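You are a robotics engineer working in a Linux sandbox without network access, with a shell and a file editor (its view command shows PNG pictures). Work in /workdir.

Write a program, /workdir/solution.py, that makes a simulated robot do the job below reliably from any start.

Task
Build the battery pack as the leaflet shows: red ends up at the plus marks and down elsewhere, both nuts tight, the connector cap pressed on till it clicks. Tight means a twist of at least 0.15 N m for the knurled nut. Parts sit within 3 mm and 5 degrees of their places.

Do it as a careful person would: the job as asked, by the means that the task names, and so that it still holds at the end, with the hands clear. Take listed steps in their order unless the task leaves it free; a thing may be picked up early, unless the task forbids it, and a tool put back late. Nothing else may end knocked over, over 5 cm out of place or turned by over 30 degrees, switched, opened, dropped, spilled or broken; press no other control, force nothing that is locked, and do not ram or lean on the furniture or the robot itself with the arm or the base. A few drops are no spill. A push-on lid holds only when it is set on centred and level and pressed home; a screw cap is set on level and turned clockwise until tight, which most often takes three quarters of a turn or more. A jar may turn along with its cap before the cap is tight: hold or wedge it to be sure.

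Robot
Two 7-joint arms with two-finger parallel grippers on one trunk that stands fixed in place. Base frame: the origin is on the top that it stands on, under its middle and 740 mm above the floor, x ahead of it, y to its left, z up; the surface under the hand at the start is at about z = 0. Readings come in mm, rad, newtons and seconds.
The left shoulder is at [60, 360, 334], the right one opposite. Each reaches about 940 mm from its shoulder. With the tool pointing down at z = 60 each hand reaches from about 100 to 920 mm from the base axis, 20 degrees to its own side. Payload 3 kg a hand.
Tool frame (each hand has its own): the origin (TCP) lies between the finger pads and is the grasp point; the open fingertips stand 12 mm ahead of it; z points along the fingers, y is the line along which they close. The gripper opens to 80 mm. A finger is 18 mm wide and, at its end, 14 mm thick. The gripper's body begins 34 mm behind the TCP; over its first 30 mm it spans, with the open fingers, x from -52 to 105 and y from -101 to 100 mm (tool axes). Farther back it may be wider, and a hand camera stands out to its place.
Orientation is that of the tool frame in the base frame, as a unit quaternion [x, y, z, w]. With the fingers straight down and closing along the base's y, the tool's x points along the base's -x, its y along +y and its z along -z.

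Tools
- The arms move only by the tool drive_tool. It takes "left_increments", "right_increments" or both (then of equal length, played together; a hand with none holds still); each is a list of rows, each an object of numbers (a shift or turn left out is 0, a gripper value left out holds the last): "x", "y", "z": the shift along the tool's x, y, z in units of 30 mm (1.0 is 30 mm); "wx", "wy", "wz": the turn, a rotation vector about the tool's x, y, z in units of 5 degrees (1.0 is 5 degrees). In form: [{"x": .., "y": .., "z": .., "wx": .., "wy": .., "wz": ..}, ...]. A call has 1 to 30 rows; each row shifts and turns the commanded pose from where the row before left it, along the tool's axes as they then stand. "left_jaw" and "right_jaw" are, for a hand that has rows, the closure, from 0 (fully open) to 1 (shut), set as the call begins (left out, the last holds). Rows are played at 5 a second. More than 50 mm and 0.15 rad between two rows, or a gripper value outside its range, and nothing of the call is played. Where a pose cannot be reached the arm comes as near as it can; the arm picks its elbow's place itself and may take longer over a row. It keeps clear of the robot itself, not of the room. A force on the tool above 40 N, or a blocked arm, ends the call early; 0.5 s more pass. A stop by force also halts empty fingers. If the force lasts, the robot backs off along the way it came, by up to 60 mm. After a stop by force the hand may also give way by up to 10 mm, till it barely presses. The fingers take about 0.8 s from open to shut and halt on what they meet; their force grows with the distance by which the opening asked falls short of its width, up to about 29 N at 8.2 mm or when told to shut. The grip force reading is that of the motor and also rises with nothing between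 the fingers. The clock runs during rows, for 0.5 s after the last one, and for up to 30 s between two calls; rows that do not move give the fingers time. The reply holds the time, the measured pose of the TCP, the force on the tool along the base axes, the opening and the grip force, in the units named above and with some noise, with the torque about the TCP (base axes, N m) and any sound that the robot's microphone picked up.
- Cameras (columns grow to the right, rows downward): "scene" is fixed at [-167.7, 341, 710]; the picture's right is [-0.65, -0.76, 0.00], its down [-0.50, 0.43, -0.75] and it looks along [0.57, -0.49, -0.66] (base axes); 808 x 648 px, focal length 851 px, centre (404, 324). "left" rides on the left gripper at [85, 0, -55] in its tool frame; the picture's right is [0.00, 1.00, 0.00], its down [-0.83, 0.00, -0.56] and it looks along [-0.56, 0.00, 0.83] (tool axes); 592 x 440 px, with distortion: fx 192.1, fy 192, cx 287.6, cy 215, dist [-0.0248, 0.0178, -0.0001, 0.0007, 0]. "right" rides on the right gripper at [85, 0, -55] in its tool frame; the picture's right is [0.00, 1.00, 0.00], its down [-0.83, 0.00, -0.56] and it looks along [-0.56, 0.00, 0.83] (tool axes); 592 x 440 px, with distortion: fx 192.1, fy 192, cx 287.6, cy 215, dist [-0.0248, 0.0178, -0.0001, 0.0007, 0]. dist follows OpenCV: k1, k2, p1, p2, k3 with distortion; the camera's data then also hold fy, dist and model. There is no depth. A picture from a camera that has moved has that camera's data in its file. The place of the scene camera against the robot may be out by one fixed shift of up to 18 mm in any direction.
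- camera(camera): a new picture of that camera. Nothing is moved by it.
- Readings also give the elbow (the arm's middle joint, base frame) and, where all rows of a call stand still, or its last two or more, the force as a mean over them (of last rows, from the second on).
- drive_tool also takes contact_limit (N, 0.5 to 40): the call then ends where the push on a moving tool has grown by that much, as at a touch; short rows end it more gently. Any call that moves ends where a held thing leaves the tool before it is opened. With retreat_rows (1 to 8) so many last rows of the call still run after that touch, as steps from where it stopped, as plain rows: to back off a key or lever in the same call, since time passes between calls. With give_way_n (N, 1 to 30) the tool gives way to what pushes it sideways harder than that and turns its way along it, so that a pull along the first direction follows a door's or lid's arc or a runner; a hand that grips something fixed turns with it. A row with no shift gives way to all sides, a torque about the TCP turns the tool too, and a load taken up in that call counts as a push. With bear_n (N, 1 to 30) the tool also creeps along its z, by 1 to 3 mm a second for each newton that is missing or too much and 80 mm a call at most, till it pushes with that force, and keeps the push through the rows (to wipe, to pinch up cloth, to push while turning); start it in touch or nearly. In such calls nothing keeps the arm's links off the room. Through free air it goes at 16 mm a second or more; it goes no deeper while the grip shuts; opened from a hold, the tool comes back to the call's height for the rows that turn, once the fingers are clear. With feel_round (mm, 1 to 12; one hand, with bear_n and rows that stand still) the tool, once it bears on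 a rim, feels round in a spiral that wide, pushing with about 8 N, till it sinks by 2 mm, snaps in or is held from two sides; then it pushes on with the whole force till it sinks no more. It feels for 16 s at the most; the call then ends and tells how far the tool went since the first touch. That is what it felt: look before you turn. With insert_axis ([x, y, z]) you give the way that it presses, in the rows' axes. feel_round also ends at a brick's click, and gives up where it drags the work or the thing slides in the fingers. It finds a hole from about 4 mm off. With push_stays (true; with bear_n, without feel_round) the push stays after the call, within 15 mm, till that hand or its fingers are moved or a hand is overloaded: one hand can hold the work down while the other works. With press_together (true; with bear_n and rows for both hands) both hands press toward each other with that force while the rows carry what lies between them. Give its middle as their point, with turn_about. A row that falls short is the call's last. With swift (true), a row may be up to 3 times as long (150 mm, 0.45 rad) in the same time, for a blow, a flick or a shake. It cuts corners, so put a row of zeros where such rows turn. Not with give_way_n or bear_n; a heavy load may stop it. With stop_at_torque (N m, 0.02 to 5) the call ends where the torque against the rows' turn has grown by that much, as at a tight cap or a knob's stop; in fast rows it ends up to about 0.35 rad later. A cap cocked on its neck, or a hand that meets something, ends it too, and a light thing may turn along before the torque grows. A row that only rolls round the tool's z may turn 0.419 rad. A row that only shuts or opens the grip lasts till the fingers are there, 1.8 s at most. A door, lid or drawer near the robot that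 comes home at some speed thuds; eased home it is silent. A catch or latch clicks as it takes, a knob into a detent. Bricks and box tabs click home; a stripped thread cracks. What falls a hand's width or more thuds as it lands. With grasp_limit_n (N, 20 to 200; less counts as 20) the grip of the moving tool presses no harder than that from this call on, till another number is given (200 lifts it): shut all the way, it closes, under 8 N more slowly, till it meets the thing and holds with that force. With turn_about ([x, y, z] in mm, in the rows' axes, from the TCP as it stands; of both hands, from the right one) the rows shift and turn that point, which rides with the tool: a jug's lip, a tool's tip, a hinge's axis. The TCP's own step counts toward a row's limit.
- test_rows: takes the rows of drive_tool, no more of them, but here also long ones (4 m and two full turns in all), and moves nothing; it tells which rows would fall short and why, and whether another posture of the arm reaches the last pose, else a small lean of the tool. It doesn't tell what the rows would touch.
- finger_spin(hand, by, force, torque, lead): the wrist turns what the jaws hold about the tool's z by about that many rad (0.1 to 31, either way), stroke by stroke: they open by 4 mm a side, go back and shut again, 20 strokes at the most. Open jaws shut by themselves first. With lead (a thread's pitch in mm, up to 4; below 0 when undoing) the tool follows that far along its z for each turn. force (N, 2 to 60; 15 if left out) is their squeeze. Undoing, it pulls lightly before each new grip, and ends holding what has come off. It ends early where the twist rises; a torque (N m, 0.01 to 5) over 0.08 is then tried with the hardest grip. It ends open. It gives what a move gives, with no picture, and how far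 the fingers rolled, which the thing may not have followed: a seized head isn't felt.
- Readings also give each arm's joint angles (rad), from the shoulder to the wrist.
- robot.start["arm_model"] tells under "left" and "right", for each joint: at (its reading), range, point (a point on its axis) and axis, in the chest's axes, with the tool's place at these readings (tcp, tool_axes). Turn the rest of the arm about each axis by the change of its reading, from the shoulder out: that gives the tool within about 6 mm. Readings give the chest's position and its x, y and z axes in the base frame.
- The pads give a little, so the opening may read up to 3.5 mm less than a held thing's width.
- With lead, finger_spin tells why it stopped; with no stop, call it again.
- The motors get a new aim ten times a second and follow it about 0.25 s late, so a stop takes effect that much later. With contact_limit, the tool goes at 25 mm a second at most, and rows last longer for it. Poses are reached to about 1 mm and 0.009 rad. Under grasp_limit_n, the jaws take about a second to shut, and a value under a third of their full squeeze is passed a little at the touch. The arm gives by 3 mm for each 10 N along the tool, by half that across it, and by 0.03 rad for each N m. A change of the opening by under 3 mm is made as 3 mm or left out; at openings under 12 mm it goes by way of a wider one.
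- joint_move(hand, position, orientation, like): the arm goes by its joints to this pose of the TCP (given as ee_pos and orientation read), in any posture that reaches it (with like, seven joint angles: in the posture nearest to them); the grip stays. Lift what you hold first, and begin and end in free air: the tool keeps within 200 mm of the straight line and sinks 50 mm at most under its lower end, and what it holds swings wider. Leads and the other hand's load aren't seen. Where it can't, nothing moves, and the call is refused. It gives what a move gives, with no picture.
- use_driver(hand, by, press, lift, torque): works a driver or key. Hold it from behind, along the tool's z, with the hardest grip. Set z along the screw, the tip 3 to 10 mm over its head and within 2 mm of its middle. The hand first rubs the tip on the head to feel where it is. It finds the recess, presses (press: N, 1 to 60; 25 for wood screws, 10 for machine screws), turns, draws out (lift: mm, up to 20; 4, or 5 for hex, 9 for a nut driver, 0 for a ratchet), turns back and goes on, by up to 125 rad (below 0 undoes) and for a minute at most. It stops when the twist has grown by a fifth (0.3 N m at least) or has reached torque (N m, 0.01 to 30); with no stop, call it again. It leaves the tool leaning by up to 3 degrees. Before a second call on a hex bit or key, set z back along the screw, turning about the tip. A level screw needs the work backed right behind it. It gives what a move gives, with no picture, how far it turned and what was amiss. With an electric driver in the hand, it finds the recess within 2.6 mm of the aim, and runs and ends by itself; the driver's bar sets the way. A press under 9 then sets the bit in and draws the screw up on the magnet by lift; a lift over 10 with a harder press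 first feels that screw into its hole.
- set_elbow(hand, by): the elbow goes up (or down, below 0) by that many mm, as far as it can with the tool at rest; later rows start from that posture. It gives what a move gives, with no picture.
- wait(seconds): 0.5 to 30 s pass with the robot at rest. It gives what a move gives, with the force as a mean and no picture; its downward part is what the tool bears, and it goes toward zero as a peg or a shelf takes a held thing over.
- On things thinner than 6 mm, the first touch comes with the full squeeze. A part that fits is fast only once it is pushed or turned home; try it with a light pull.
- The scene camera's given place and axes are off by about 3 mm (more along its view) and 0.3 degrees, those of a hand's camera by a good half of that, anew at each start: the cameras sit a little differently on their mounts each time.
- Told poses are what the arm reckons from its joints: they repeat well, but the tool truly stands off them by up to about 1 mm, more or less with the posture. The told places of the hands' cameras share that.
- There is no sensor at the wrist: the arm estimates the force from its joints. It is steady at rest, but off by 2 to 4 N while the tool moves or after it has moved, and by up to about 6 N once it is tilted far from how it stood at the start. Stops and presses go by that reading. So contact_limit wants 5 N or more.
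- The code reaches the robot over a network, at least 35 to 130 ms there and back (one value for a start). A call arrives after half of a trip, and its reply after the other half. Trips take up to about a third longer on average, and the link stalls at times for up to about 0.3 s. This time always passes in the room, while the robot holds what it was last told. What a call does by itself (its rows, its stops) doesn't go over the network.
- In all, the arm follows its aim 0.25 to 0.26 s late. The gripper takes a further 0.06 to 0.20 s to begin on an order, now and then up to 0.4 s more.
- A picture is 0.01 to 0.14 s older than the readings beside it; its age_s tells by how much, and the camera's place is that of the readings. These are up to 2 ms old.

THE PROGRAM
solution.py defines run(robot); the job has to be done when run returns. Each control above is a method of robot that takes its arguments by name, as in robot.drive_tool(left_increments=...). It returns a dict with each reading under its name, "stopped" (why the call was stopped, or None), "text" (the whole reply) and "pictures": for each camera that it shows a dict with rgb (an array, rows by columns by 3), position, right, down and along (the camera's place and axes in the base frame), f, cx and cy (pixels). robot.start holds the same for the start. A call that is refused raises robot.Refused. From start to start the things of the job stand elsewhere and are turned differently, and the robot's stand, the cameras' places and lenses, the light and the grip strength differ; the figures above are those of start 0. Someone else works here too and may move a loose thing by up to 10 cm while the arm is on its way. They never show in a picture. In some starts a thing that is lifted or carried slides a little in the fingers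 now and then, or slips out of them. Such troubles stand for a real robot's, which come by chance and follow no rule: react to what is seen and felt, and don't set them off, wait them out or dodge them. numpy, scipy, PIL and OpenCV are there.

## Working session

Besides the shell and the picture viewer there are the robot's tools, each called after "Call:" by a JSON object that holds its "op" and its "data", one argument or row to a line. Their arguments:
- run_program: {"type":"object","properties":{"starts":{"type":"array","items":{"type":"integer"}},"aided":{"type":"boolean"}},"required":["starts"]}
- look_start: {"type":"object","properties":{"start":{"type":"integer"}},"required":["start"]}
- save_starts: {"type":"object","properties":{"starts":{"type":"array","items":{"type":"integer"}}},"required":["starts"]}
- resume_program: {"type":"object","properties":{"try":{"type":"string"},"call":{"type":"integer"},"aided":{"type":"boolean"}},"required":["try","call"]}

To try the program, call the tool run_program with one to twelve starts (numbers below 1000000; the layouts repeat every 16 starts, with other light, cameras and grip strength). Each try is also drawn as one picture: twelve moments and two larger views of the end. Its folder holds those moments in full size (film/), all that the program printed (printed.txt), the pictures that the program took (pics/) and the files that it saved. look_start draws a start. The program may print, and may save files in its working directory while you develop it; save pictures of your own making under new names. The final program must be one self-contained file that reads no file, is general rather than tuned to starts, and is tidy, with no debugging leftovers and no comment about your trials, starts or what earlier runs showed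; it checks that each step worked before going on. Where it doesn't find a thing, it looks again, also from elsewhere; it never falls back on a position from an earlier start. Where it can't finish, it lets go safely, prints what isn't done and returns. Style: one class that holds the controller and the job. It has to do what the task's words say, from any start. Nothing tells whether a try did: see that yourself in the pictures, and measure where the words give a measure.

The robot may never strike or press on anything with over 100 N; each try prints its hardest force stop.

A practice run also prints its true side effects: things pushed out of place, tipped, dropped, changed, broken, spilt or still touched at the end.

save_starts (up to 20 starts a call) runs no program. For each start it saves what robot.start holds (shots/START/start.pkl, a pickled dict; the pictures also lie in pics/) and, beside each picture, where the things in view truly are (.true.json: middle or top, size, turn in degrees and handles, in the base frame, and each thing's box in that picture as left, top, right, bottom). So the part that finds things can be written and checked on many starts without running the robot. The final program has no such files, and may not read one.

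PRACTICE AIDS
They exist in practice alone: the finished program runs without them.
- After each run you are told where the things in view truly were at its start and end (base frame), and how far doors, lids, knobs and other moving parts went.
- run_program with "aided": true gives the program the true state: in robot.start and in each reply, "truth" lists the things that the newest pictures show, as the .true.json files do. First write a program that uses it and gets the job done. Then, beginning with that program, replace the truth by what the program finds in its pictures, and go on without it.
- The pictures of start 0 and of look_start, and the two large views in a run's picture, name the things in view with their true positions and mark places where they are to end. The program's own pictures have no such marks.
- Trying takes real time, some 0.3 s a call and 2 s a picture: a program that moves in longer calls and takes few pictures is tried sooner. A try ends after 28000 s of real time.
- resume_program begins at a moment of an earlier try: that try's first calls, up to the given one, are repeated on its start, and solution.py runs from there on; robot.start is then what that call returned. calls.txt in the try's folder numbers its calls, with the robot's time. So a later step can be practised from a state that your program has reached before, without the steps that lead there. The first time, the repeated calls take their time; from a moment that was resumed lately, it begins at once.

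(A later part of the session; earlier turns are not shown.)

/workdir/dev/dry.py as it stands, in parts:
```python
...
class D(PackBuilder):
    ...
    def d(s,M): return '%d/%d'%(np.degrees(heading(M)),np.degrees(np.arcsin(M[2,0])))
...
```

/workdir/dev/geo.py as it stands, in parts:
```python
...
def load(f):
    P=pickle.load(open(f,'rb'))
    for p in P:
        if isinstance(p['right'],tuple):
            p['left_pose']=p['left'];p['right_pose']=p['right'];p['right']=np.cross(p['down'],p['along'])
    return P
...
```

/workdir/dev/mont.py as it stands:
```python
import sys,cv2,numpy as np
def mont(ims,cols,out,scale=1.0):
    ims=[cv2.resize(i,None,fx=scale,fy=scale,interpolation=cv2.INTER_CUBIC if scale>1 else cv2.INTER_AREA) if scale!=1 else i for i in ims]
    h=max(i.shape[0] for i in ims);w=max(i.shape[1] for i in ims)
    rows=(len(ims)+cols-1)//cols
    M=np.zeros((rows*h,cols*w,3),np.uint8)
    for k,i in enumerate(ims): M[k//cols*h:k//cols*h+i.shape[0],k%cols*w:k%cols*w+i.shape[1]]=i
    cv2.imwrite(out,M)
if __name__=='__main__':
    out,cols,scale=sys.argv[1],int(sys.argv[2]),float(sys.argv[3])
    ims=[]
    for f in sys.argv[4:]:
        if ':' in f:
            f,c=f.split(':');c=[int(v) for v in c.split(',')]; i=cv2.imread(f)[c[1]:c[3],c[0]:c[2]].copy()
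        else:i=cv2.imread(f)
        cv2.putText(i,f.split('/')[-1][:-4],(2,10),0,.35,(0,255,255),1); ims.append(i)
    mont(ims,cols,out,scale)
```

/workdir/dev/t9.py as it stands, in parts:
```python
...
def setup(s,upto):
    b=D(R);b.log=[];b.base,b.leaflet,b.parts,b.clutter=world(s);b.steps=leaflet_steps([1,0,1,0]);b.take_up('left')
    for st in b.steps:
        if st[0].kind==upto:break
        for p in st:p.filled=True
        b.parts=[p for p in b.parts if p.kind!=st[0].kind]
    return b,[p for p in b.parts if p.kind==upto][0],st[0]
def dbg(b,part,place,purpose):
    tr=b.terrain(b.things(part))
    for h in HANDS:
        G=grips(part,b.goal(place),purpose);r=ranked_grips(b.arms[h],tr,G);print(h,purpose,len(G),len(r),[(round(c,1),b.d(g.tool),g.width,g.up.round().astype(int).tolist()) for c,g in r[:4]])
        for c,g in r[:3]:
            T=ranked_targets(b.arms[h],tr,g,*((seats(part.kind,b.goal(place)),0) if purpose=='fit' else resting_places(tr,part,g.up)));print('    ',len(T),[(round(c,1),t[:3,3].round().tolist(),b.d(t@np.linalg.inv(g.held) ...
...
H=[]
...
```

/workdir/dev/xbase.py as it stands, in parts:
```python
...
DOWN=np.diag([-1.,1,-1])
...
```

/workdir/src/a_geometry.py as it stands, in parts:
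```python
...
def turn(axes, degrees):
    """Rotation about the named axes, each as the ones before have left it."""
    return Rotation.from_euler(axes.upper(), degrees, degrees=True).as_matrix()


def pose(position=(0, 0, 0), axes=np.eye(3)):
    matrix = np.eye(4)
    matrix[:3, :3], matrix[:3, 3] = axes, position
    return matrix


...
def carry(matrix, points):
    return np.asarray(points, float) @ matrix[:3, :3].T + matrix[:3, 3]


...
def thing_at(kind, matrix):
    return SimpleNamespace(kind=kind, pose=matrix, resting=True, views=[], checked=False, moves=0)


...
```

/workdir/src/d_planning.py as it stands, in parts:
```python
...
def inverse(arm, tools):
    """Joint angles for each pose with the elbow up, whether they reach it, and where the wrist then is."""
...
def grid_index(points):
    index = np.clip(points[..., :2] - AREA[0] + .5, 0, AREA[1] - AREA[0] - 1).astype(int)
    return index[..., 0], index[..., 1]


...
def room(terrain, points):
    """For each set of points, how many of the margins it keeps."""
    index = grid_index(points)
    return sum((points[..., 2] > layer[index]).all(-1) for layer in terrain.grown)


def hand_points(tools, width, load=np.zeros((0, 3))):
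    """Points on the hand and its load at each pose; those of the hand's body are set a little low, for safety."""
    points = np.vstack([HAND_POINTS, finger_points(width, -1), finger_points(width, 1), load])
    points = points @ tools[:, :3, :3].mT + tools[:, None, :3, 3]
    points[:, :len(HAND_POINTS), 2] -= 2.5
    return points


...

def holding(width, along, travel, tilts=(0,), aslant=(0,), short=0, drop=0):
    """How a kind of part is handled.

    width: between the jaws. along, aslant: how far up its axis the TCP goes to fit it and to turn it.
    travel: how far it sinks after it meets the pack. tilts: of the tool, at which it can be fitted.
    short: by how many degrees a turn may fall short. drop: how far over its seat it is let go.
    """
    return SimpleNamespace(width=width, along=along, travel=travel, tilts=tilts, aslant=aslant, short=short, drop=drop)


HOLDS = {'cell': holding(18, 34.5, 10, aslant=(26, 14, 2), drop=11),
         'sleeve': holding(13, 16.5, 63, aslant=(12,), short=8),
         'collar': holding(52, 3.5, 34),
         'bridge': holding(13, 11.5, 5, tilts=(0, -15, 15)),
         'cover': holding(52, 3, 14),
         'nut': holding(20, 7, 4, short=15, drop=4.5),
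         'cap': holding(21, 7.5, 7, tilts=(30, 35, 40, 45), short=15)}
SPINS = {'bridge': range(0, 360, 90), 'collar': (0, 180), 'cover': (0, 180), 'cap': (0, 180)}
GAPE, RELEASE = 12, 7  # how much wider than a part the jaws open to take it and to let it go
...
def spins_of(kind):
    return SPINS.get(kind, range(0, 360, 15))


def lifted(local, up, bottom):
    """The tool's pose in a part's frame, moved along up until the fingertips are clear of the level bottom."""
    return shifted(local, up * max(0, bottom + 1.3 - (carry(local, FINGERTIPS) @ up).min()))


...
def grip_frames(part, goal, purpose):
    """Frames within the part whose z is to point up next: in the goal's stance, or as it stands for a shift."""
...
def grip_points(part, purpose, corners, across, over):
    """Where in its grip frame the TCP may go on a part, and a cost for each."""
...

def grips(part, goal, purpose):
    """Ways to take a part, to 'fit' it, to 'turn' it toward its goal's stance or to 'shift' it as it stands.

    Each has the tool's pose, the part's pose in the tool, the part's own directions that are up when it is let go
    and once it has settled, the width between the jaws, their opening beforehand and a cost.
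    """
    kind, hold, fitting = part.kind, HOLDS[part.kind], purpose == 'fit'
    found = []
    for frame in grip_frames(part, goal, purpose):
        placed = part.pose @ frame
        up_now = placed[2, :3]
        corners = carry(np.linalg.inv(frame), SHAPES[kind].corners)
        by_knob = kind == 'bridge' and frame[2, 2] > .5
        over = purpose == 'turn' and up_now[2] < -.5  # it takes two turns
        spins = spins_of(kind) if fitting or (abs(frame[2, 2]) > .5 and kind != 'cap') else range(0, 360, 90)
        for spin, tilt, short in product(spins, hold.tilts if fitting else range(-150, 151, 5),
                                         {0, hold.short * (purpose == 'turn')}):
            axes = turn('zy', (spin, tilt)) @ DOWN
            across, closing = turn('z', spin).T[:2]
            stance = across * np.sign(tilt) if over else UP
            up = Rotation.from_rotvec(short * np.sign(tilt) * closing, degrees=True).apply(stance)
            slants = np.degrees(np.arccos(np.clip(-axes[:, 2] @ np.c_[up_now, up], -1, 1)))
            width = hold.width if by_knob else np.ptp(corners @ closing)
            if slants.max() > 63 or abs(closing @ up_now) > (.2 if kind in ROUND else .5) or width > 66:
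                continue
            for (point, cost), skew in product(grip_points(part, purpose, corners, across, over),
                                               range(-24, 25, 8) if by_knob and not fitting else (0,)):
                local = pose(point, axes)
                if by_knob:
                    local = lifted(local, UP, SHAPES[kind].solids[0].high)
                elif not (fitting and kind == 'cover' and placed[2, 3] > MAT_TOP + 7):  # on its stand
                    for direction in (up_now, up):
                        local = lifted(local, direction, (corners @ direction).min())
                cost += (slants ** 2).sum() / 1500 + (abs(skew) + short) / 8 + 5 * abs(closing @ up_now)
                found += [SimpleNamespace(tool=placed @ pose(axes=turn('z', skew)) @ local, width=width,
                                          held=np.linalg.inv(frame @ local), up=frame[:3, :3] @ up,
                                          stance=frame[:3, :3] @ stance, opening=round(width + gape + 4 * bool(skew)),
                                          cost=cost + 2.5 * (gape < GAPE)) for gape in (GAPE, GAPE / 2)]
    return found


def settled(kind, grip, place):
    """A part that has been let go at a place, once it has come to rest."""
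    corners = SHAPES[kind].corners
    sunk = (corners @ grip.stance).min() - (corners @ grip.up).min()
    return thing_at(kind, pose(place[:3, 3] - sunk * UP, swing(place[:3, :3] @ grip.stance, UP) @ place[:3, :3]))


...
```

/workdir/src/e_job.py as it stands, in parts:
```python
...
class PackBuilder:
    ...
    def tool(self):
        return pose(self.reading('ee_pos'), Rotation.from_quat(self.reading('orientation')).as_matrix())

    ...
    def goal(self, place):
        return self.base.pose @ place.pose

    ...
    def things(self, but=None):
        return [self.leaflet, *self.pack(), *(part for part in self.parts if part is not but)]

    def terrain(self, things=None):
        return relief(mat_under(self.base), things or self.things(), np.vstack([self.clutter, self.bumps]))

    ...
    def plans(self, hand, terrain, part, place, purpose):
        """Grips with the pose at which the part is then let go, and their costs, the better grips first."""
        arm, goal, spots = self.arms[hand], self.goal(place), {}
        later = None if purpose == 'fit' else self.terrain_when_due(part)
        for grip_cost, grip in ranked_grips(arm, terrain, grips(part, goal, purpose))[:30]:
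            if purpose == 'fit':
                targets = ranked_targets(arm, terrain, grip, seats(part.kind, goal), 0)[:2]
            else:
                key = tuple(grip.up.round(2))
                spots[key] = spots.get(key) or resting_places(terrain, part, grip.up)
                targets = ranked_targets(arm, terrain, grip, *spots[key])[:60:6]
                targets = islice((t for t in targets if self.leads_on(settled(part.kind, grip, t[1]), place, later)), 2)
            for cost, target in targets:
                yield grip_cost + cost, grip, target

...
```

```bash
cd /workdir/dev; ls; cat lib.py dry.py t8.py t9.py; cat ../solution.py | head -120
```

```text
c1.py
cal0.pkl
cal1.pkl
cal10.pkl
cal2.pkl
cal4.pkl
cal6.pkl
cal7.pkl
cal8.pkl
dry.py
fitgeo.py
g1.py
g2.py
geo.py
kin.py
lib.py
mont.py
o1.txt
o2.txt
s0.py
t1.py
t2.py
t3.py
t4.py
t5.py
t6.py
t7.py
t8.py
t9.py
world0.pkl
world1.pkl
world10.pkl
world2.pkl
world4.pkl
world6.pkl
world7.pkl
world8.pkl
xbase.py
import sys,pickle,glob,time
sys.path.insert(0,'/workdir/dev')
exec(''.join(open(f).read() for f in sorted(glob.glob('/workdir/src/[a-e]_*.py'))))
from mont import mont
np.set_printoptions(precision=2,suppress=True,linewidth=200)
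def loadviews(f,mounts=None):
    P=pickle.load(open(f,'rb'));V=[];T={}
    for p in P:
        for t in p.get('truth') or []: T[(t['name'],tuple(t['centre']))]=t
        if p['cam']=='scene':continue
        h=p['cam']
        if isinstance(p['right'],tuple): p['left_pose']=p['left'];p['right_pose']=p['right'];p['right']=np.cross(p['down'],p['along'])
        v=make_view(p,h,mounts[h] if mounts else pose(),pose(*p[h+'_pose']),p.get(h+'_w',80));v.tag=p['tag'];v.tool=pose(*p[h+'_pose']);V.append(v)
    return V,list(T.values())
PAL=np.array([(200,120,40),(120,170,210),(200,200,200),(0,170,0),(0,0,220),(0,130,255),(0,255,255),(60,0,60)],np.uint8)
def bgr(v): return np.clip(v.image[:,:,::-1],0,255).astype(np.uint8)
def overlay(v,t,size=260,others=(),gain=1.3,pad=14):
    uv=project(v,carry(t.pose,SHAPES[t.kind].corners));c=(uv.max(0)+uv.min(0))/2;s=size/((uv.max(0)-uv.min(0)).max()+pad)
    M=np.array([[s,0,size/2-s*c[0]],[0,s,size/2-s*c[1]]]);im=cv2.warpAffine(bgr(v),M,(size,size),flags=cv2.INTER_CUBIC);im=(255*(im/255.)**(1/gain)).astype(np.uint8)
    P,D=visible_edges(v,t,others)
    if len(P):
        o,pl,_=match_edges(v,P,D,1.5)
        for u,k in zip(project(v,P),pl*np.exp(-(o/.9)**2)): cv2.circle(im,tuple(np.round((M@np.r_[u,1])*16).astype(int).tolist()),16,(0,255,0) if k>.4 else (255,0,255),-1,cv2.LINE_AA,4)
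    return im
def tw(M): return np.r_[M[:3,3],np.degrees(Rotation.from_matrix(M[:3,:3]).as_rotvec())]
# offline dry run of the planner on true layouts
from lib import *
import json,os
st=pickle.load(open('/workdir/shots/0/start.pkl','rb'))
class R: start=st
CAPS={0:(176,-173,7.5,180,83),2:(147,-53,7,90,135),8:(190,-116,10.5,-1,-10),10:(193,-99,7.5,0,30)}
def world(s):
    T={}
    for f in glob.glob('/workdir/shots/%d/pics/*.true.json'%s):
        for t in json.load(open(f))['things']: T[(t['name'],tuple(t['centre']))]=t
    cov=[t for t in T.values() if t['name'].endswith('cover')][0]['centre']
    if os.path.exists('world%d.pkl'%s):
        base,lf,parts,cl=pickle.load(open('world%d.pkl'%s,'rb'))
        P=[]
        for p in parts:
            q=thing_at(p.kind,p.pose);q.resting=p.resting;P.append(q)
            if p.kind=='cap':
                if s==0:q.pose=q.pose@pose(axes=turn('y',180))
                if s in(2,10):q.pose=q.pose@pose(axes=turn('y',90))
        return base,lf,P,cl
    base=thing_at('base',pose((cov[0]-4,cov[1]+202,40.5),turn('z',-90)));mat=mat_under(base)
    lf=thing_at('leaflet',pose((base.pose[0,3]+175,base.pose[1,3],0),turn('zx',(-90,60))));P=[]
    for t in T.values():
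        k=t['name'].split()[-1];c=np.array(t['centre'],float)
        if t['tilt'] in(0,180,90):
            up={0:(0,0,1),180:(0,0,-1),90:(1,0,0)}[t['tilt']]
            M=standing(k,up,t['yaw']+90*(t['tilt']==90),np.r_[c[:2],0]);M[2,3]+=14*(c[2]-M[2,3]>7)+8*(k=='cover')
        else: M=pose(c,turn('yz',(-t['tilt'],t['yaw'])))
        P.append(thing_at(k,M))
    P.append(thing_at('cap',standing('cap',(0,0,1),40,np.array([base.pose[0,3]-70,base.pose[1,3]-10,14.]))))
    return base,lf,P,np.zeros((0,3))
class D(PackBuilder):
    def can_drive(s,p): return len(p)<=30
    def take_up(s,h):
        if h!=s.hand: s.log.append('<%s>'%h[0]);s.hand=h;s.at(forward(s.arms[h],np.array([READY]))[0][0])
    def at(s,M):
        s.aim=M;s.reply=dict(s.reply);s.reply[s.hand+'_joint angles']=inverse(s.arms[s.hand],M[None])[0][0];s.reply[s.hand+'_width']=30
    def pick(s,part,grip,path): s.g=grip;s.parts=[p for p in s.parts if p is not part]
    def d(s,M): return '%d/%d'%(np.degrees(heading(M)),np.degrees(np.arcsin(M[2,0])))
    def fit_in(s,part,place,t): place.filled=True;M=t@np.linalg.inv(s.g.held);s.log.append(part.kind[:3]+('(%s>%s)'%(s.d(s.g.tool),s.d(M)) if part.kind in('cap',) else ''));s.at(shifted(M,40*UP))
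    def put_down(s,part,t):
        M=t@np.linalg.inv(s.g.held);s.log.append('[%s %s %s > %s %s]'%(part.kind,part.pose[:3,3].astype(int),s.d(s.g.tool),t[:3,3].astype(int),s.d(M)))
        part.pose=settled(part.kind,s.g,t).pose;part.moves+=1;part.checked=False;s.parts.append(part);s.at(shifted(M,40*UP))
# offline dry run of the planner on true layouts
from lib import *
import json,os
st=pickle.load(open('/workdir/shots/0/start.pkl','rb'))
class R: start=st
CAPS={0:(176,-173,7.5,180,83),2:(147,-53,7,90,135),8:(190,-116,10.5,-1,-10),10:(193,-99,7.5,0,30)}
def world(s):
    T={}
    for f in glob.glob('/workdir/shots/%d/pics/*.true.json'%s):
        for t in json.load(open(f))['things']: T[(t['name'],tuple(t['centre']))]=t
    cov=[t for t in T.values() if t['name'].endswith('cover')][0]['centre']
    if os.path.exists('world%d.pkl'%s):
        base,lf,parts,cl=pickle.load(open('world%d.pkl'%s,'rb'))
        P=[]
        for p in parts:
            q=thing_at(p.kind,p.pose);q.resting=p.resting;P.append(q)
            if p.kind=='cap':
                if s==0:q.pose=q.pose@pose(axes=turn('y',180))
                if s in(2,10):q.pose=q.pose@pose(axes=turn('y',90))
        return base,lf,P,cl
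    base=thing_at('base',pose((cov[0]-4,cov[1]+202,40.5),turn('z',-90)));mat=mat_under(base)
    lf=thing_at('leaflet',pose((base.pose[0,3]+175,base.pose[1,3],0),turn('zx',(-90,60))));P=[]
    for t in T.values():
        k=t['name'].split()[-1];c=np.array(t['centre'],float)
        if t['tilt'] in(0,180,90):
            up={0:(0,0,1),180:(0,0,-1),90:(1,0,0)}[t['tilt']]
            M=standing(k,up,t['yaw']+90*(t['tilt']==90),np.r_[c[:2],0]);M[2,3]+=14*(c[2]-M[2,3]>7)+8*(k=='cover')
        else: M=pose(c,turn('yz',(-t['tilt'],t['yaw'])))
        P.append(thing_at(k,M))
    P.append(thing_at('cap',standing('cap',(0,0,1),40,np.array([base.pose[0,3]-70,base.pose[1,3]-10,14.]))))
    return base,lf,P,np.zeros((0,3))
class D(PackBuilder):
    def can_drive(s,p): return len(p)<=30
    def take_up(s,h):
        if h!=s.hand: s.log.append('<%s>'%h[0]);s.hand=h;s.at(forward(s.arms[h],np.array([READY]))[0][0])
    def at(s,M):
        s.aim=M;s.reply=dict(s.reply);s.reply[s.hand+'_joint angles']=inverse(s.arms[s.hand],M[None])[0][0];s.reply[s.hand+'_width']=30
    def pick(s,part,grip,path): s.g=grip;s.parts=[p for p in s.parts if p is not part]
    def d(s,M): return '%d/%d'%(np.degrees(heading(M)),np.degrees(np.arcsin(M[2,0])))
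    def fit_in(s,part,place,t): place.filled=True;M=t@np.linalg.inv(s.g.held);s.log.append(part.kind[:3]+('(%s>%s)'%(s.d(s.g.tool),s.d(M)) if part.kind in('cap',) else ''));s.at(shifted(M,40*UP))
    def put_down(s,part,t):
        M=t@np.linalg.inv(s.g.held);s.log.append('[%s %s %s > %s %s]'%(part.kind,part.pose[:3,3].astype(int),s.d(s.g.tool),t[:3,3].astype(int),s.d(M)))
        part.pose=settled(part.kind,s.g,t).pose;part.moves+=1;part.checked=False;s.parts.append(part);s.at(shifted(M,40*UP))
for s in map(int,sys.argv[1:]):
    t0=time.time();b=D(R);b.log=[];b.base,b.leaflet,b.parts,b.clutter=world(s);b.steps=leaflet_steps([1,0,1,0]);b.take_up('left')
    try:
        for step in b.steps:
            for k in range(20):
                if all(p.filled for p in step):break
                if not b.clear_the_way(): b.work_on(step)
    except RuntimeError as e: b.log.append('FAIL %s %s'%(e,[(p.kind,p.pose[:3,3].round()) for p in b.parts if p.kind==step[0].kind]))
    print(s,'%.0fs'%(time.time()-t0),' '.join(b.log),flush=True)
exec(open('dry.py').read())
def setup(s,upto):
    b=D(R);b.log=[];b.base,b.leaflet,b.parts,b.clutter=world(s);b.steps=leaflet_steps([1,0,1,0]);b.take_up('left')
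    for st in b.steps:
        if st[0].kind==upto:break
        for p in st:p.filled=True
        b.parts=[p for p in b.parts if p.kind!=st[0].kind]
    return b,[p for p in b.parts if p.kind==upto][0],st[0]
def dbg(b,part,place,purpose):
    tr=b.terrain(b.things(part))
    for h in HANDS:
        G=grips(part,b.goal(place),purpose);r=ranked_grips(b.arms[h],tr,G);print(h,purpose,len(G),len(r),[(round(c,1),b.d(g.tool),g.width,g.up.round().astype(int).tolist()) for c,g in r[:4]])
        for c,g in r[:3]:
            T=ranked_targets(b.arms[h],tr,g,*((seats(part.kind,b.goal(place)),0) if purpose=='fit' else resting_places(tr,part,g.up)));print('    ',len(T),[(round(c,1),t[:3,3].round().tolist(),b.d(t@np.linalg.inv(g.held)),b.leads_on(thing_at(part.kind,t),place,tr)) for c,t in T[:2]])
b,p,pl=setup(0,'cap');dbg(b,p,pl,'turn')
p.pose=standing('cap',(0,1,0),-45,np.array([260,-240,14.]));dbg(b,p,pl,'turn')
b,p,pl=setup(2,'cap');dbg(b,p,pl,'turn');dbg(b,p,pl,'shift')
b,p,pl=setup(7,'collar');dbg(b,p,pl,'fit')
H=[]
for s in (1,7,2,6):
    b,p,pl=setup(s,'collar');h=b.terrain().heights[50:560,150:1000];im=cv2.applyColorMap(np.clip(h*2.4,0,255).astype(np.uint8),cv2.COLORMAP_JET);im[h==0]=255;H.append(im)
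mont(H,2,'/workdir/v/a.png')
import numpy as np, pickle, time, os, sys
from scipy.spatial.transform import Rotation as Rot
DOWN=np.diag([-1.,1,-1])
def rz(d): return Rot.from_euler('z',d,degrees=True).as_matrix()
def ry(d): return Rot.from_euler('y',d,degrees=True).as_matrix()
def rx(d): return Rot.from_euler('x',d,degrees=True).as_matrix()
class X:
    def __init__(s,robot):
        s.r=robot; s.last=robot.start; s.n=0; s.pics=[]
        s.cmd={h:s.pose(h) for h in('left','right')}
    def pose(s,h):
        return np.array(s.last[h+'_ee_pos']),Rot.from_quat(s.last[h+'_orientation']).as_matrix()
    def rows(s,p0,R0,p1,R1,step=45,ang=.14):
        rv=Rot.from_matrix(R0.T@R1).as_rotvec()
        n=int(max(1,np.ceil(np.linalg.norm(p1-p0)/step),np.ceil(np.linalg.norm(rv)/ang)))
        out=[];R=R0
        for i in range(n):
            d=R.T@(p1-p0)/n/30; w=np.degrees(rv)/n/5
            out.append(dict(x=d[0],y=d[1],z=d[2],wx=w[0],wy=w[1],wz=w[2]))
            R=R@Rot.from_rotvec(rv/n).as_matrix()
        return [{k:float(v) for k,v in r.items()} for r in out]
    def go(s,h,p,R=None,step=45,jaw=None,pad=0,quiet=False,meas=False,**kw):
        p=np.array(p,float); p0,R0=s.pose(h) if meas else s.cmd[h]
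        if R is None:R=R0
        rows=s.rows(p0,R0,p,R,step)+[{'x':0.}]*pad
        if jaw is not None: kw[h+'_jaw']=jaw
        for i in range(0,len(rows),30):
            s.last=s.r.drive_tool(**{h+'_increments':rows[i:i+30]},**kw)
            if s.last['stopped']:break
        s.cmd[h]=(p,R)
        if s.last['stopped']: s.cmd={k:s.pose(k) for k in s.cmd}
        q,Q=s.pose(h)
        if not quiet: print('go',h,p.round(1),'err',(q-p).round(1),np.degrees(Rot.from_matrix(Q@R.T).as_rotvec()).round(2),'F',s.last[h+'_ft_force'],'w',s.last[h+'_width'],'t',s.last['time'],s.last['stopped'],list(s.last.get('pictures',{})))
        return s.last
    def pic(s,c,tag=''):
        r=s.r.camera(camera=c)
        d=dict(r['pictures'][c]); d['cam']=c; d['tag']=tag
        for h in('left','right'):
            d[h+'_pose']=s.pose(h); d[h+'_w']=s.last[h+'_width']; d[h+'_q']=s.last[h+'_joint angles']
        d['truth']=r.get('truth')
        s.pics.append(d); return d
    def save(s): pickle.dump(s.pics,open('xp.pkl','wb'))
    def jaw(s,h,w,n=1,**kw):
        s.last=s.r.drive_tool(**{h+'_increments':[{'x':0.}]*n,h+'_jaw':float(1-w/80)},**kw)
        print('jaw',h,w,s.last[h+'_width'],s.last[h+'_grasp_force'],s.last[h+'_ft_force'],s.last['stopped'])
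    def view(s,h,tgt,dist,yaw,tilt,tag=''):
        R=rz(yaw)@ry(tilt)@DOWN
        al=R@np.array([-.5625,0,.8268]); cam=np.array(tgt)-al*dist
        s.go(h,cam-R@np.array([85,0,-55]),R,pad=2); s.pic(h,tag)
    def extra(s):
        t=[l for l in s.last['text'].split('\n') if not l.startswith(('time','left_','right_','chest','head pan')) and 'joints allow' not in l]
        if t: print('   >>',' | '.join(t)[:400])
    def mv(s,h,p,R=None,step=45,**kw):
        if R is None:R=s.cmd[h][1]
        s.go(h,p,R,step=step,quiet=True,**kw); q,Q=s.pose(h)
        e=q-np.array(p)
        if np.linalg.norm(e)>2.5 or s.last['stopped']: print('mv',h,np.round(p,1),'err',e.round(1),s.last[h+'_ft_force']); s.extra()
        if np.linalg.norm(e)>6 and not kw.get('contact_limit'): s.save(); raise SystemExit('short')
    def fine(s,h,p,R,tol=.3):
        p=np.array(p,float)
        for i in range(5):
            q,Q=s.pose(h); e=p-q; w=Rot.from_matrix(R@Q.T).as_rotvec()
            if np.linalg.norm(e[:2])<tol and np.linalg.norm(w)<.005: break
            c,C=s.cmd[h]; s.go(h,c+e*.8,Rot.from_rotvec(w*.8).as_matrix()@C,quiet=True,pad=1)
        print('fine',i,e.round(2),np.degrees(w).round(2))
    def call(s,h,rows,tag,**kw):
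        s.last=s.r.drive_tool(**{h+'_increments':rows},**kw); s.st(h,tag)
    def st(s,h,tag):
        r=s.last;q,Q=s.pose(h)
        print(tag,q,'tilt',np.degrees(Q[:2,2]).round(1),'F',r[h+'_ft_force'],'w',r[h+'_width'],'t',r['time']); s.extra()
    def sync(s,h): s.cmd[h]=s.pose(h)
    def pick(s,h,p,yaw,w,zs=170):
        R=rz(yaw)@DOWN
        s.mv(h,[p[0],p[1],zs],R,jaw=1-w/80); s.mv(h,np.add(p,[0,0,15]),R); s.fine(h,np.add(p,[0,0,15]),R,.5); s.mv(h,s.cmd[h][0]-[0,0,15],step=8,pad=1); s.jaw(h,0)
        off=np.array(p)-s.pose(h)[0]; s.st(h,'picked'); s.mv(h,[p[0],p[1],zs],R,step=25); return off
    def both(s,tg,pad=2,**kw):
        n=max(len(s.rows(*s.cmd[h],np.array(p,float),R)) for h,(p,R) in tg.items());a={}
        for h,(p,R) in tg.items():
            p=np.array(p,float);d=np.linalg.norm(p-s.cmd[h][0]);w=np.linalg.norm(Rot.from_matrix(s.cmd[h][1].T@R).as_rotvec())
            r=s.rows(*s.cmd[h],p,R,step=max(d,1e-3)/(n-.01),ang=max(w,1e-6)/(n-.01));a[h+'_increments']=r+[{'x':0.}]*(n-len(r)+pad);s.cmd[h]=(p,R)
        s.last=s.r.drive_tool(**a,**kw)
        for h in tg:
            e=s.pose(h)[0]-s.cmd[h][0]
            if np.linalg.norm(e)>3 or s.last['stopped']: print('short',h,s.cmd[h][0].round(),e.round(1)); s.extra(); s.sync(h)
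def camview(c,yaw,tilt):
    R=rz(yaw)@ry(tilt)@DOWN; return np.array(c,float)-R@np.array([85,0,-55]),R

def ins(x,h,t,R,z0,z1,w,zs=190,lim=5,bear=6,pic=True):
    x.mv(h,[*t,zs],R); x.mv(h,[*t,z0+5],R,step=25); x.fine(h,[*t,z0+5],R)
    if pic: x.pic(h,'over')
    for k in range(3):
        x.mv(h,[*x.cmd[h][0][:2],z1],R,step=4,contact_limit=lim); x.st(h,'down')
        if not x.last['stopped'] or x.pose(h)[0][2]<z1+4: break
        x.call(h,[{'x':0}],'feel',bear_n=bear,feel_round=4); x.sync(h)
    x.sync(h)
    if w:
        x.jaw(h,w); x.mv(h,x.cmd[h][0]+[0,0,30],R,step=15)
        if pic: x.pic(h,'after')
        x.mv(h,[*t,zs],R)
AW=[.2,-.6,-1.3,2.2,-.6,1.1,0.]; RD=[.7,-.1,0,2.3,0,.95,-.7]
def resume(robot):
    x=X.__new__(X); x.r=robot; x.pics=[]; x.last=robot.wait(seconds=.5); x.cmd={h:x.pose(h) for h in('left','right')}; return x
def run(robot):
    sys.stdout=open('log.txt','w',buffering=1)
    x=resume(robot); L='left'; p,R=x.pose(L)
    x.fine(L,[290.3,-111.2,62],R)
    x.mv(L,x.cmd[L][0]-[0,0,20],step=3,contact_limit=5); x.st(L,'touch'); x.sync(L)
    for k in range(14):
        x.go(L,x.cmd[L][0]-[0,0,1.5],quiet=True,pad=2); x.st(L,'push')
        if x.last['left_ft_force'][2]>28: break
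    x.pic(L)
    x.go(L,x.cmd[L][0]+[0,0,6],quiet=True,pad=2); x.st(L,'ease')
    x.jaw(L,32); x.mv(L,x.pose(L)[0]+[0,-28,15],step=10); p=x.pic(L); print([t for t in p['truth'] if 'cap' in t['name']])
    x.mv(L,x.pose(L)[0]+[0,-40,40]); x.pic(L)
    x.save()
```

View /workdir/start0/pics/000_scene.png

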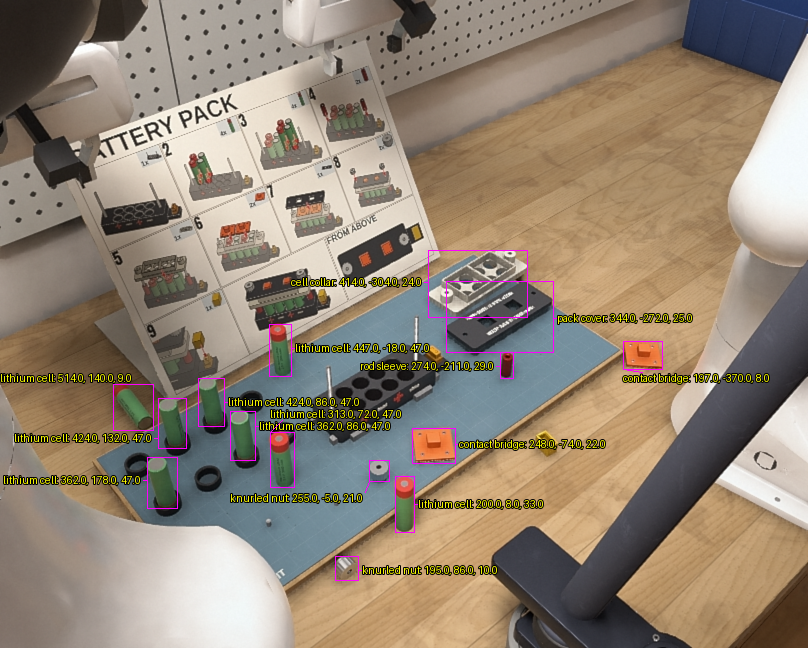

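```bash
cd /workdir; cat runs/020*/log.txt | cut -c1-260 | head -40; grep -h ">>" runs/01[5-9]*/log.txt | cut -c1-330 | sed 's/[0-9.]\+/N/g' | sort | uniq -c | sort -rn | head -20; tail -5 runs/020*/calls.txt | cut -c1-200
```

```text
fine 4 [ 0.5 -0.2 -0.2] [0. 0. 0.]
mv left [ 291.3 -111.1   42.1] err [-0.6 -0.3  9.6] [-1.3, 2.1, 0.5]
   >> stopped in row 6 (left hand): the force on the tool changed by as much as was asked; the commanded pose now lies on the row's line, as far along as the tool got
touch [ 290.7 -111.4   51.7] tilt [-0.1 36.7] F [-1.3, 2.1, 0.5] w 20.5 t 824.1
   >> stopped in row 6 (left hand): the force on the tool changed by as much as was asked; the commanded pose now lies on the row's line, as far along as the tool got
push [ 290.7 -111.7   51.4] tilt [-0.1 36.7] F [-1.8, 3.3, 4.3] w 20.5 t 825.2
push [ 290.2 -111.3   50.6] tilt [ 0.1 36.8] F [-2.0, 4.3, 5.1] w 20.5 t 826.4
   >> heard: snap
push [ 290.3 -111.3   50.5] tilt [ 0.1 36.8] F [-1.9, 4.8, 7.9] w 20.5 t 827.5
push [ 290.3 -111.4   50.3] tilt [ 0.1 36.8] F [-2.8, 7.1, 13.7] w 20.5 t 828.7
push [ 290.4 -111.4   50.3] tilt [-0.  36.9] F [-3.3, 8.4, 16.9] w 20.5 t 829.9
push [ 290.5 -111.5   50.1] tilt [-0.1 36.8] F [-4.2, 10.7, 22.9] w 20.5 t 831.0
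push [ 290.7 -111.4   49.9] tilt [-0.2 36.9] F [-4.7, 12.0, 25.6] w 20.5 t 832.2
push [ 290.8 -111.5   50.3] tilt [-0.2 36.9] F [-5.9, 15.3, 33.7] w 20.5 t 833.3
ease [ 290.6 -111.7   50.5] tilt [-0.2 36.8] F [-3.4, 8.9, 17.1] w 20.5 t 834.5
jaw left 32 32.3 0.0 [0.0, 1.1, -1.8] None
[{'name': 'connector cap', 'centre': [290.0, -109.0, 39.0], 'size': [14.0, 21.0, 15.0], 'yaw': -89.0, 'tilt': 0, 'foot_top_z': [31.0, 46.0]}]
     11    >> stopped in row N (left hand): the force on the tool changed by as much as was asked; the commanded pose now lies on the row's line, as far along as the tool got
      4    >> fingers rolled: N | strokes: N
      2    >> fingers rolled: N | strokes: N | stopped: the twist at the wrist rose to the torque asked for
      1    >> the left tool went since the first touch: [-N, N, N] | stopped in row N (left hand): it sank and bears again, or is held from two sides; the commanded pose is now the measured one
      1    >> the left tool went since the first touch: [-N, N, -N] | stopped in row N (left hand): it sank and bears again, or is held from two sides; the commanded pose is now the measured one
      1    >> stops so far: N, the hardest at N N | stopped in row N (left hand): the force on the tool passed its limit at N N (the readings are from after the stop); the commanded pose is now the measured one
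      1    >> left hand out of reach, approached as far as the arm can: row N (row N: the arm would meet the other arm; short by N mm and N rad)
360 836.4 s drive_tool
361 837.7 s drive_tool
362 837.8 s camera
363 838.7 s drive_tool
364 838.8 s camera
```

```bash
cd /workdir/dev; cat > t10.py <<'E'
exec(open('t9.py').read().split("b,p,pl=setup(0")[0])
for s in (2,10):
    b,p,pl=setup(s,'cap');print(p.pose.round(2), p.resting)
    for purpose in ('turn','shift'): dbg(b,p,pl,purpose)
    tr=b.terrain(b.things(p));i,j=grid_index(p.pose[:3,3]);print(tr.heights[i-24:i+25:4,j-24:j+25:4].round().astype(int))
E
OMP_NUM_THREADS=1 python t10.py
```

```text
[[  0.    -0.71  -0.7  147.33]
 [ -0.    -0.7    0.71 -52.69]
 [ -1.     0.    -0.     7.5 ]
 [  0.     0.     0.     1.  ]] True
left turn 68 0 []
right turn 68 0 []
left shift 200 0 []
right shift 200 0 []
[[0 0 0 0 0 0 0 0 0 0 0 0 0]
 [0 0 0 0 0 0 0 0 0 0 0 0 0]
 [0 0 0 0 0 0 0 0 0 0 0 0 0]
 [0 0 0 0 0 0 0 0 0 0 0 0 0]
 [0 0 0 0 0 0 0 0 0 0 0 0 0]
 [0 0 0 0 0 0 0 0 0 0 0 0 0]
 [0 0 0 0 0 0 0 0 0 0 0 0 0]
 [0 0 0 0 0 0 0 0 0 0 0 0 0]
 [0 0 0 0 0 0 0 0 0 0 0 0 0]
 [0 0 0 0 0 0 0 0 0 0 0 0 0]
 [0 0 0 0 0 0 0 0 0 0 0 0 0]
 [0 0 0 0 0 0 0 0 0 0 0 0 0]
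 [0 0 0 0 0 0 0 0 0 0 0 0 0]]
[[  0.    -0.85  -0.53 193.05]
 [ -0.    -0.53   0.85 -99.29]
 [ -1.     0.    -0.     7.5 ]
 [  0.     0.     0.     1.  ]] True
left turn 68 0 []
right turn 68 0 []
left shift 200 0 []
right shift 200 0 []
[[0 0 0 0 0 0 0 0 0 0 0 0 0]
 [0 0 0 0 0 0 0 0 0 0 0 0 0]
 [0 0 0 0 0 0 0 0 0 0 0 0 0]
 [0 0 0 0 0 0 0 0 0 0 0 0 0]
 [0 0 0 0 0 0 0 0 0 0 0 0 0]
 [0 0 0 0 0 0 0 0 0 0 0 0 0]
 [0 0 0 0 0 0 0 0 0 0 0 0 0]
 [0 0 0 0 0 0 0 0 0 0 0 0 0]
 [0 0 0 0 0 0 0 0 0 0 0 0 0]
 [0 0 0 0 0 0 0 0 0 0 0 0 0]
 [0 0 0 0 0 0 0 0 0 0 0 0 0]
 [0 0 0 0 0 0 0 0 0 0 0 0 0]
 [0 0 0 0 0 0 0 0 0 0 0 0 0]]
```

```bash
cd /workdir/dev; cat > t10.py <<'E'
exec(open('t9.py').read().split("b,p,pl=setup(0")[0])
b,p,pl=setup(10,'cap');tr=b.terrain(b.things(p))
print(b.arms['left'].low,b.arms['left'].high)
G=grips(p,b.goal(pl),'shift')
for g in G[::14]:
    T=g.tool[None];H=hand_points(T,g.opening)
    print(b.d(g.tool),g.tool[:3,3].round(1),g.opening,room(tr,H),H[0,:,2].min().round(2),[inverse(a,T)[1][0] for a in b.arms.values()])
E
OMP_NUM_THREADS=1 python t10.py
```

```text
[-2.86 -1.73 -2.86  0.1  -2.86 -0.58 -3.65] [2.86 1.73 2.86 3.04 2.86 3.12 2.08]
121/-59 [193.1 -99.3  15.6] 33 [0] -49.1 [np.True_, np.True_]
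121/-24 [193.1 -99.3  16.5] 33 [0] 1.8 [np.True_, np.True_]
121/10 [193.1 -99.3  15.2] 33 [0] 1.8 [np.True_, np.True_]
121/45 [193.1 -99.3  16.6] 33 [0] 1.8 [np.False_, np.True_]
-148/-45 [193.1 -99.3  16.6] 27 [0] -22.62 [np.True_, np.True_]
-148/-10 [193.1 -99.3  15.2] 27 [0] 1.8 [np.True_, np.True_]
-148/24 [193.1 -99.3  16.5] 27 [0] 1.8 [np.True_, np.True_]
-148/59 [193.1 -99.3  15.6] 27 [0] -12.94 [np.True_, np.True_]
-58/-30 [193.1 -99.3  16.7] 33 [0] 1.8 [np.False_, np.True_]
-58/4 [193.1 -99.3  14.5] 33 [0] 1.8 [np.True_, np.False_]
-58/39 [193.1 -99.3  16.8] 33 [0] 1.8 [np.True_, np.True_]
31/-49 [193.1 -99.3  16.4] 27 [0] -31.47 [np.True_, np.False_]
31/-14 [193.1 -99.3  15.7] 27 [0] 1.8 [np.True_, np.False_]
31/20 [193.1 -99.3  16.2] 27 [0] 1.8 [np.True_, np.True_]
31/55 [193.1 -99.3  16.1] 27 [0] -7.25 [np.True_, np.True_]
```

```bash
cd /workdir; python - <<'E'
import re
p='src/d_planning.py';s=open(p).read()
s=s.replace('''def holding(width, along, travel, tilts=(0,), aslant=(0,), short=0, drop=0):
    """How a kind of part is handled.

    width: between the jaws. along, aslant: how far up its axis the TCP goes to fit it and to turn it.
''','''def holding(along, travel, tilts=(0,), aslant=(0,), short=0, drop=0):
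    """How a kind of part is handled.

    along, aslant: how far up its axis the TCP goes to fit it and to turn it.
''')
s=s.replace("SimpleNamespace(width=width, along=along,","SimpleNamespace(along=along,")
s=s.replace("holding(18, 34.5","holding(34.5").replace("holding(13, 16.5","holding(16.5").replace("holding(52, 3.5","holding(3.5").replace("holding(13, 11.5","holding(11.5").replace("holding(52, 3, 14","holding(3, 14").replace("holding(20, 7,","holding(7,").replace("holding(21, 7.5","holding(7.5")
a=s.index("def grips(part, goal, purpose):");b=s.index("def settled(")
s=s[:a]+'''def grips(part, goal, purpose):
    """Ways to take a part, to 'fit' it, to 'turn' it toward its goal's stance or to 'shift' it as it stands.

    Each has the tool's pose, the part's pose in the tool, the part's own directions that are up when it is let go
    and once it has settled, the width between the jaws, their opening beforehand and a cost.
    """
    kind, hold, fitting = part.kind, HOLDS[part.kind], purpose == 'fit'
    found = []
    for frame in grip_frames(part, goal, purpose):
        placed = part.pose @ frame
        up_now = placed[2, :3]
        corners = carry(np.linalg.inv(frame), SHAPES[kind].corners)
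        by_knob = kind == 'bridge' and frame[2, 2] > .5
        gripped = SHAPES[kind].solids[1].corners if by_knob else corners
        over = purpose == 'turn' and up_now[2] < -.5  # it takes two turns
        spins = spins_of(kind) if fitting or (abs(frame[2, 2]) > .5 and kind != 'cap') else range(0, 360, 90)
        askew = len(spins) == 4 and (purpose == 'shift' or (by_knob and not fitting))
        for spin, tilt, short in product(spins, hold.tilts if fitting else range(-150, 151, 5),
                                         {0, hold.short * (purpose == 'turn')}):
            axes = turn('zy', (spin, tilt)) @ DOWN
            across, closing = turn('z', spin).T[:2]
            stance = across * np.sign(tilt) if over else UP
            up = Rotation.from_rotvec(short * np.sign(tilt) * closing, degrees=True).apply(stance)
            slants = np.degrees(np.arccos(np.clip(-axes[:, 2] @ np.c_[up_now, up], -1, 1)))
            width = np.ptp(gripped @ closing)
            if slants.max() > 63 or abs(closing @ up_now) > (.2 if kind in ROUND else .5) or width > 66:
                continue
            for (point, cost), skew in product(grip_points(part, purpose, corners, across, over),
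                                               range(-40, 41, 8) if askew and tilt % 15 == 0 else (0,)):
                local = pose(point, axes)
                if by_knob:
                    local = lifted(local, UP, SHAPES[kind].solids[0].high)
                elif not (fitting and kind == 'cover' and placed[2, 3] > MAT_TOP + 7):  # on its stand
                    for direction in (up_now, up):
                        local = lifted(local, direction, (corners @ direction).min())
                span = np.ptp(gripped @ turn('z', skew) @ closing)
                cost += (slants ** 2).sum() / 1500 + (abs(skew) + short) / 8 + 5 * abs(closing @ up_now)
                found += [SimpleNamespace(kind=kind, tool=placed @ pose(axes=turn('z', skew)) @ local, width=width,
                                          held=np.linalg.inv(frame @ local), up=frame[:3, :3] @ up,
                                          stance=frame[:3, :3] @ stance, opening=round(span + gape),
                                          cost=cost + 2.5 * (gape < GAPE))
                          for gape in (GAPE, GAPE / 2) if span + gape <= 80]
    return found


'''+s[b:]
s=s.replace('''def settled(kind, grip, place):
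    """A part that has been let go at a place, once it has come to rest."""
    corners = SHAPES[kind].corners
''','''def settled(grip, place):
    """A part that has been let go at a place, once it has come to rest."""
    corners = SHAPES[grip.kind].corners
''').replace("return thing_at(kind, pose(place[:3, 3] - sunk","return thing_at(grip.kind, pose(place[:3, 3] - sunk")
open(p,'w').write(s)
p='src/e_job.py';s=open(p).read()
s=s.replace("settled(part.kind, grip, t[1])","settled(grip, t[1])")
open(p,'w').write(s)
E
sed -i 's/settled(part.kind,s.g,t)/settled(s.g,t)/' dev/dry.py dev/t8.py; cd dev; cat > t10.py <<'E'
exec(open('t9.py').read().split("b,p,pl=setup(0")[0])
for s in (2,10):
    b,p,pl=setup(s,'cap')
    for purpose in ('shift',): t=time.time();dbg(b,p,pl,purpose);print(time.time()-t)
E
OMP_NUM_THREADS=1 python t10.py; for f in /workdir/shots/13/pics/*.true.json; do python -c "
import json,sys
for t in json.load(open('$f'))['things']:
    if 'bridge' in t['name']: print(t)"; done
```

```text
left shift 920 14 [(np.float64(5.4), '4/14', np.float64(15.000000000000009), [-1, 0, 0]), (np.float64(5.5), '174/0', np.float64(21.0), [-1, 0, 0]), (np.float64(5.5), '-175/0', np.float64(15.000000000000009), [-1, 0, 0]), (np.float64(5.8), '-5/14', np.float64(21.000000000000004), [-1, 0, 0])]
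     846 [(np.float64(1.3), [240.0, -200.0, 21.0], '14/14', True), (np.float64(1.3), [240.0, -200.0, 21.0], '-15/14', True)]
     793 [(np.float64(1.2), [240.0, -200.0, 21.0], '165/0', True), (np.float64(1.3), [240.0, -200.0, 21.0], '-165/0', True)]
     794 [(np.float64(1.2), [240.0, -200.0, 21.0], '-165/0', True), (np.float64(1.3), [240.0, -200.0, 21.0], '165/0', True)]
right shift 920 14 [(np.float64(6.2), '4/14', np.float64(15.000000000000009), [-1, 0, 0]), (np.float64(6.5), '4/29', np.float64(15.000000000000009), [-1, 0, 0]), (np.float64(6.6), '-5/29', np.float64(21.000000000000004), [-1, 0, 0]), (np.float64(6.6), '-5/14', np.float64(21.000000000000004), [-1, 0, 0])]
     628 [(np.float64(1.6), [240.0, 160.0, 21.0], '14/14', True), (np.float64(1.7), [240.0, 160.0, 21.0], '-15/14', True)]
     680 [(np.float64(1.6), [240.0, 160.0, 21.0], '14/30', True), (np.float64(1.7), [340.0, -200.0, 21.0], '0/30', True)]
     683 [(np.float64(1.7), [340.0, -200.0, 21.0], '0/30', True), (np.float64(1.7), [240.0, 160.0, 21.0], '14/30', True)]
1.952413558959961
left shift 920 53 [(np.float64(2.0), '15/0', np.float64(15.000000000000009), [-1, 0, 0]), (np.float64(2.0), '-164/0', np.float64(15.000000000000009), [-1, 0, 0]), (np.float64(2.4), '15/15', np.float64(15.000000000000009), [-1, 0, 0]), (np.float64(3.0), '7/0', np.float64(15.000000000000009), [-1, 0, 0])]
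     877 [(np.float64(1.0), [240.0, -240.0, 21.0], '14/0', True), (np.float64(1.0), [260.0, -240.0, 21.0], '14/0', True)]
     877 [(np.float64(1.0), [240.0, -240.0, 21.0], '-165/0', True), (np.float64(1.0), [260.0, -240.0, 21.0], '-165/0', True)]
     847 [(np.float64(1.0), [240.0, -240.0, 21.0], '14/14', True), (np.float64(1.1), [260.0, -240.0, 21.0], '14/14', True)]
right shift 920 33 [(np.float64(3.5), '15/15', np.float64(15.000000000000009), [-1, 0, 0]), (np.float64(3.7), '15/30', np.float64(15.000000000000009), [-1, 0, 0]), (np.float64(4.0), '-172/14', np.float64(15.000000000000009), [-1, 0, 0]), (np.float64(4.5), '7/15', np.float64(15.000000000000009), [-1, 0, 0])]
     527 [(np.float64(1.4), [240.0, 100.0, 21.0], '14/14', True), (np.float64(1.4), [260.0, 100.0, 21.0], '14/14', True)]
     607 [(np.float64(1.4), [240.0, 100.0, 21.0], '14/30', True), (np.float64(1.4), [260.0, 100.0, 21.0], '14/30', True)]
     527 [(np.float64(1.5), [240.0, 100.0, 21.0], '179/14', True), (np.float64(1.5), [240.0, 100.0, 21.0], '-165/14', True)]
2.130673408508301
{'name': 'contact bridge', 'centre': [268.0, -176.0, 22.0], 'size': [42.0, 42.0, 15.0], 'yaw': 146.0, 'tilt': 0, 'foot_top_z': [14.0, 29.0], 'box': [89, -21, 110, -4]}
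{'name': 'contact bridge', 'centre': [201.0, -334.0, 18.0], 'size': [42.0, 42.0, 15.0], 'yaw': -13.0, 'tilt': 27, 'foot_top_z': [0.0, 35.0]}
{'name': 'contact bridge', 'centre': [268.0, -176.0, 22.0], 'size': [42.0, 42.0, 15.0], 'yaw': 146.0, 'tilt': 0, 'foot_top_z': [14.0, 29.0], 'box': [408, -17, 438, 5]}
{'name': 'contact bridge', 'centre': [201.0, -334.0, 18.0], 'size': [42.0, 42.0, 15.0], 'yaw': -13.0, 'tilt': 27, 'foot_top_z': [0.0, 35.0]}
{'name': 'contact bridge', 'centre': [268.0, -176.0, 22.0], 'size': [42.0, 42.0, 15.0], 'yaw': 146.0, 'tilt': 0, 'foot_top_z': [14.0, 29.0], 'box': [461, 394, 502, 433]}
{'name': 'contact bridge', 'centre': [201.0, -334.0, 18.0], 'size': [42.0, 42.0, 15.0], 'yaw': -13.0, 'tilt': 27, 'foot_top_z': [0.0, 35.0], 'box': [542, 491, 587, 534]}
```

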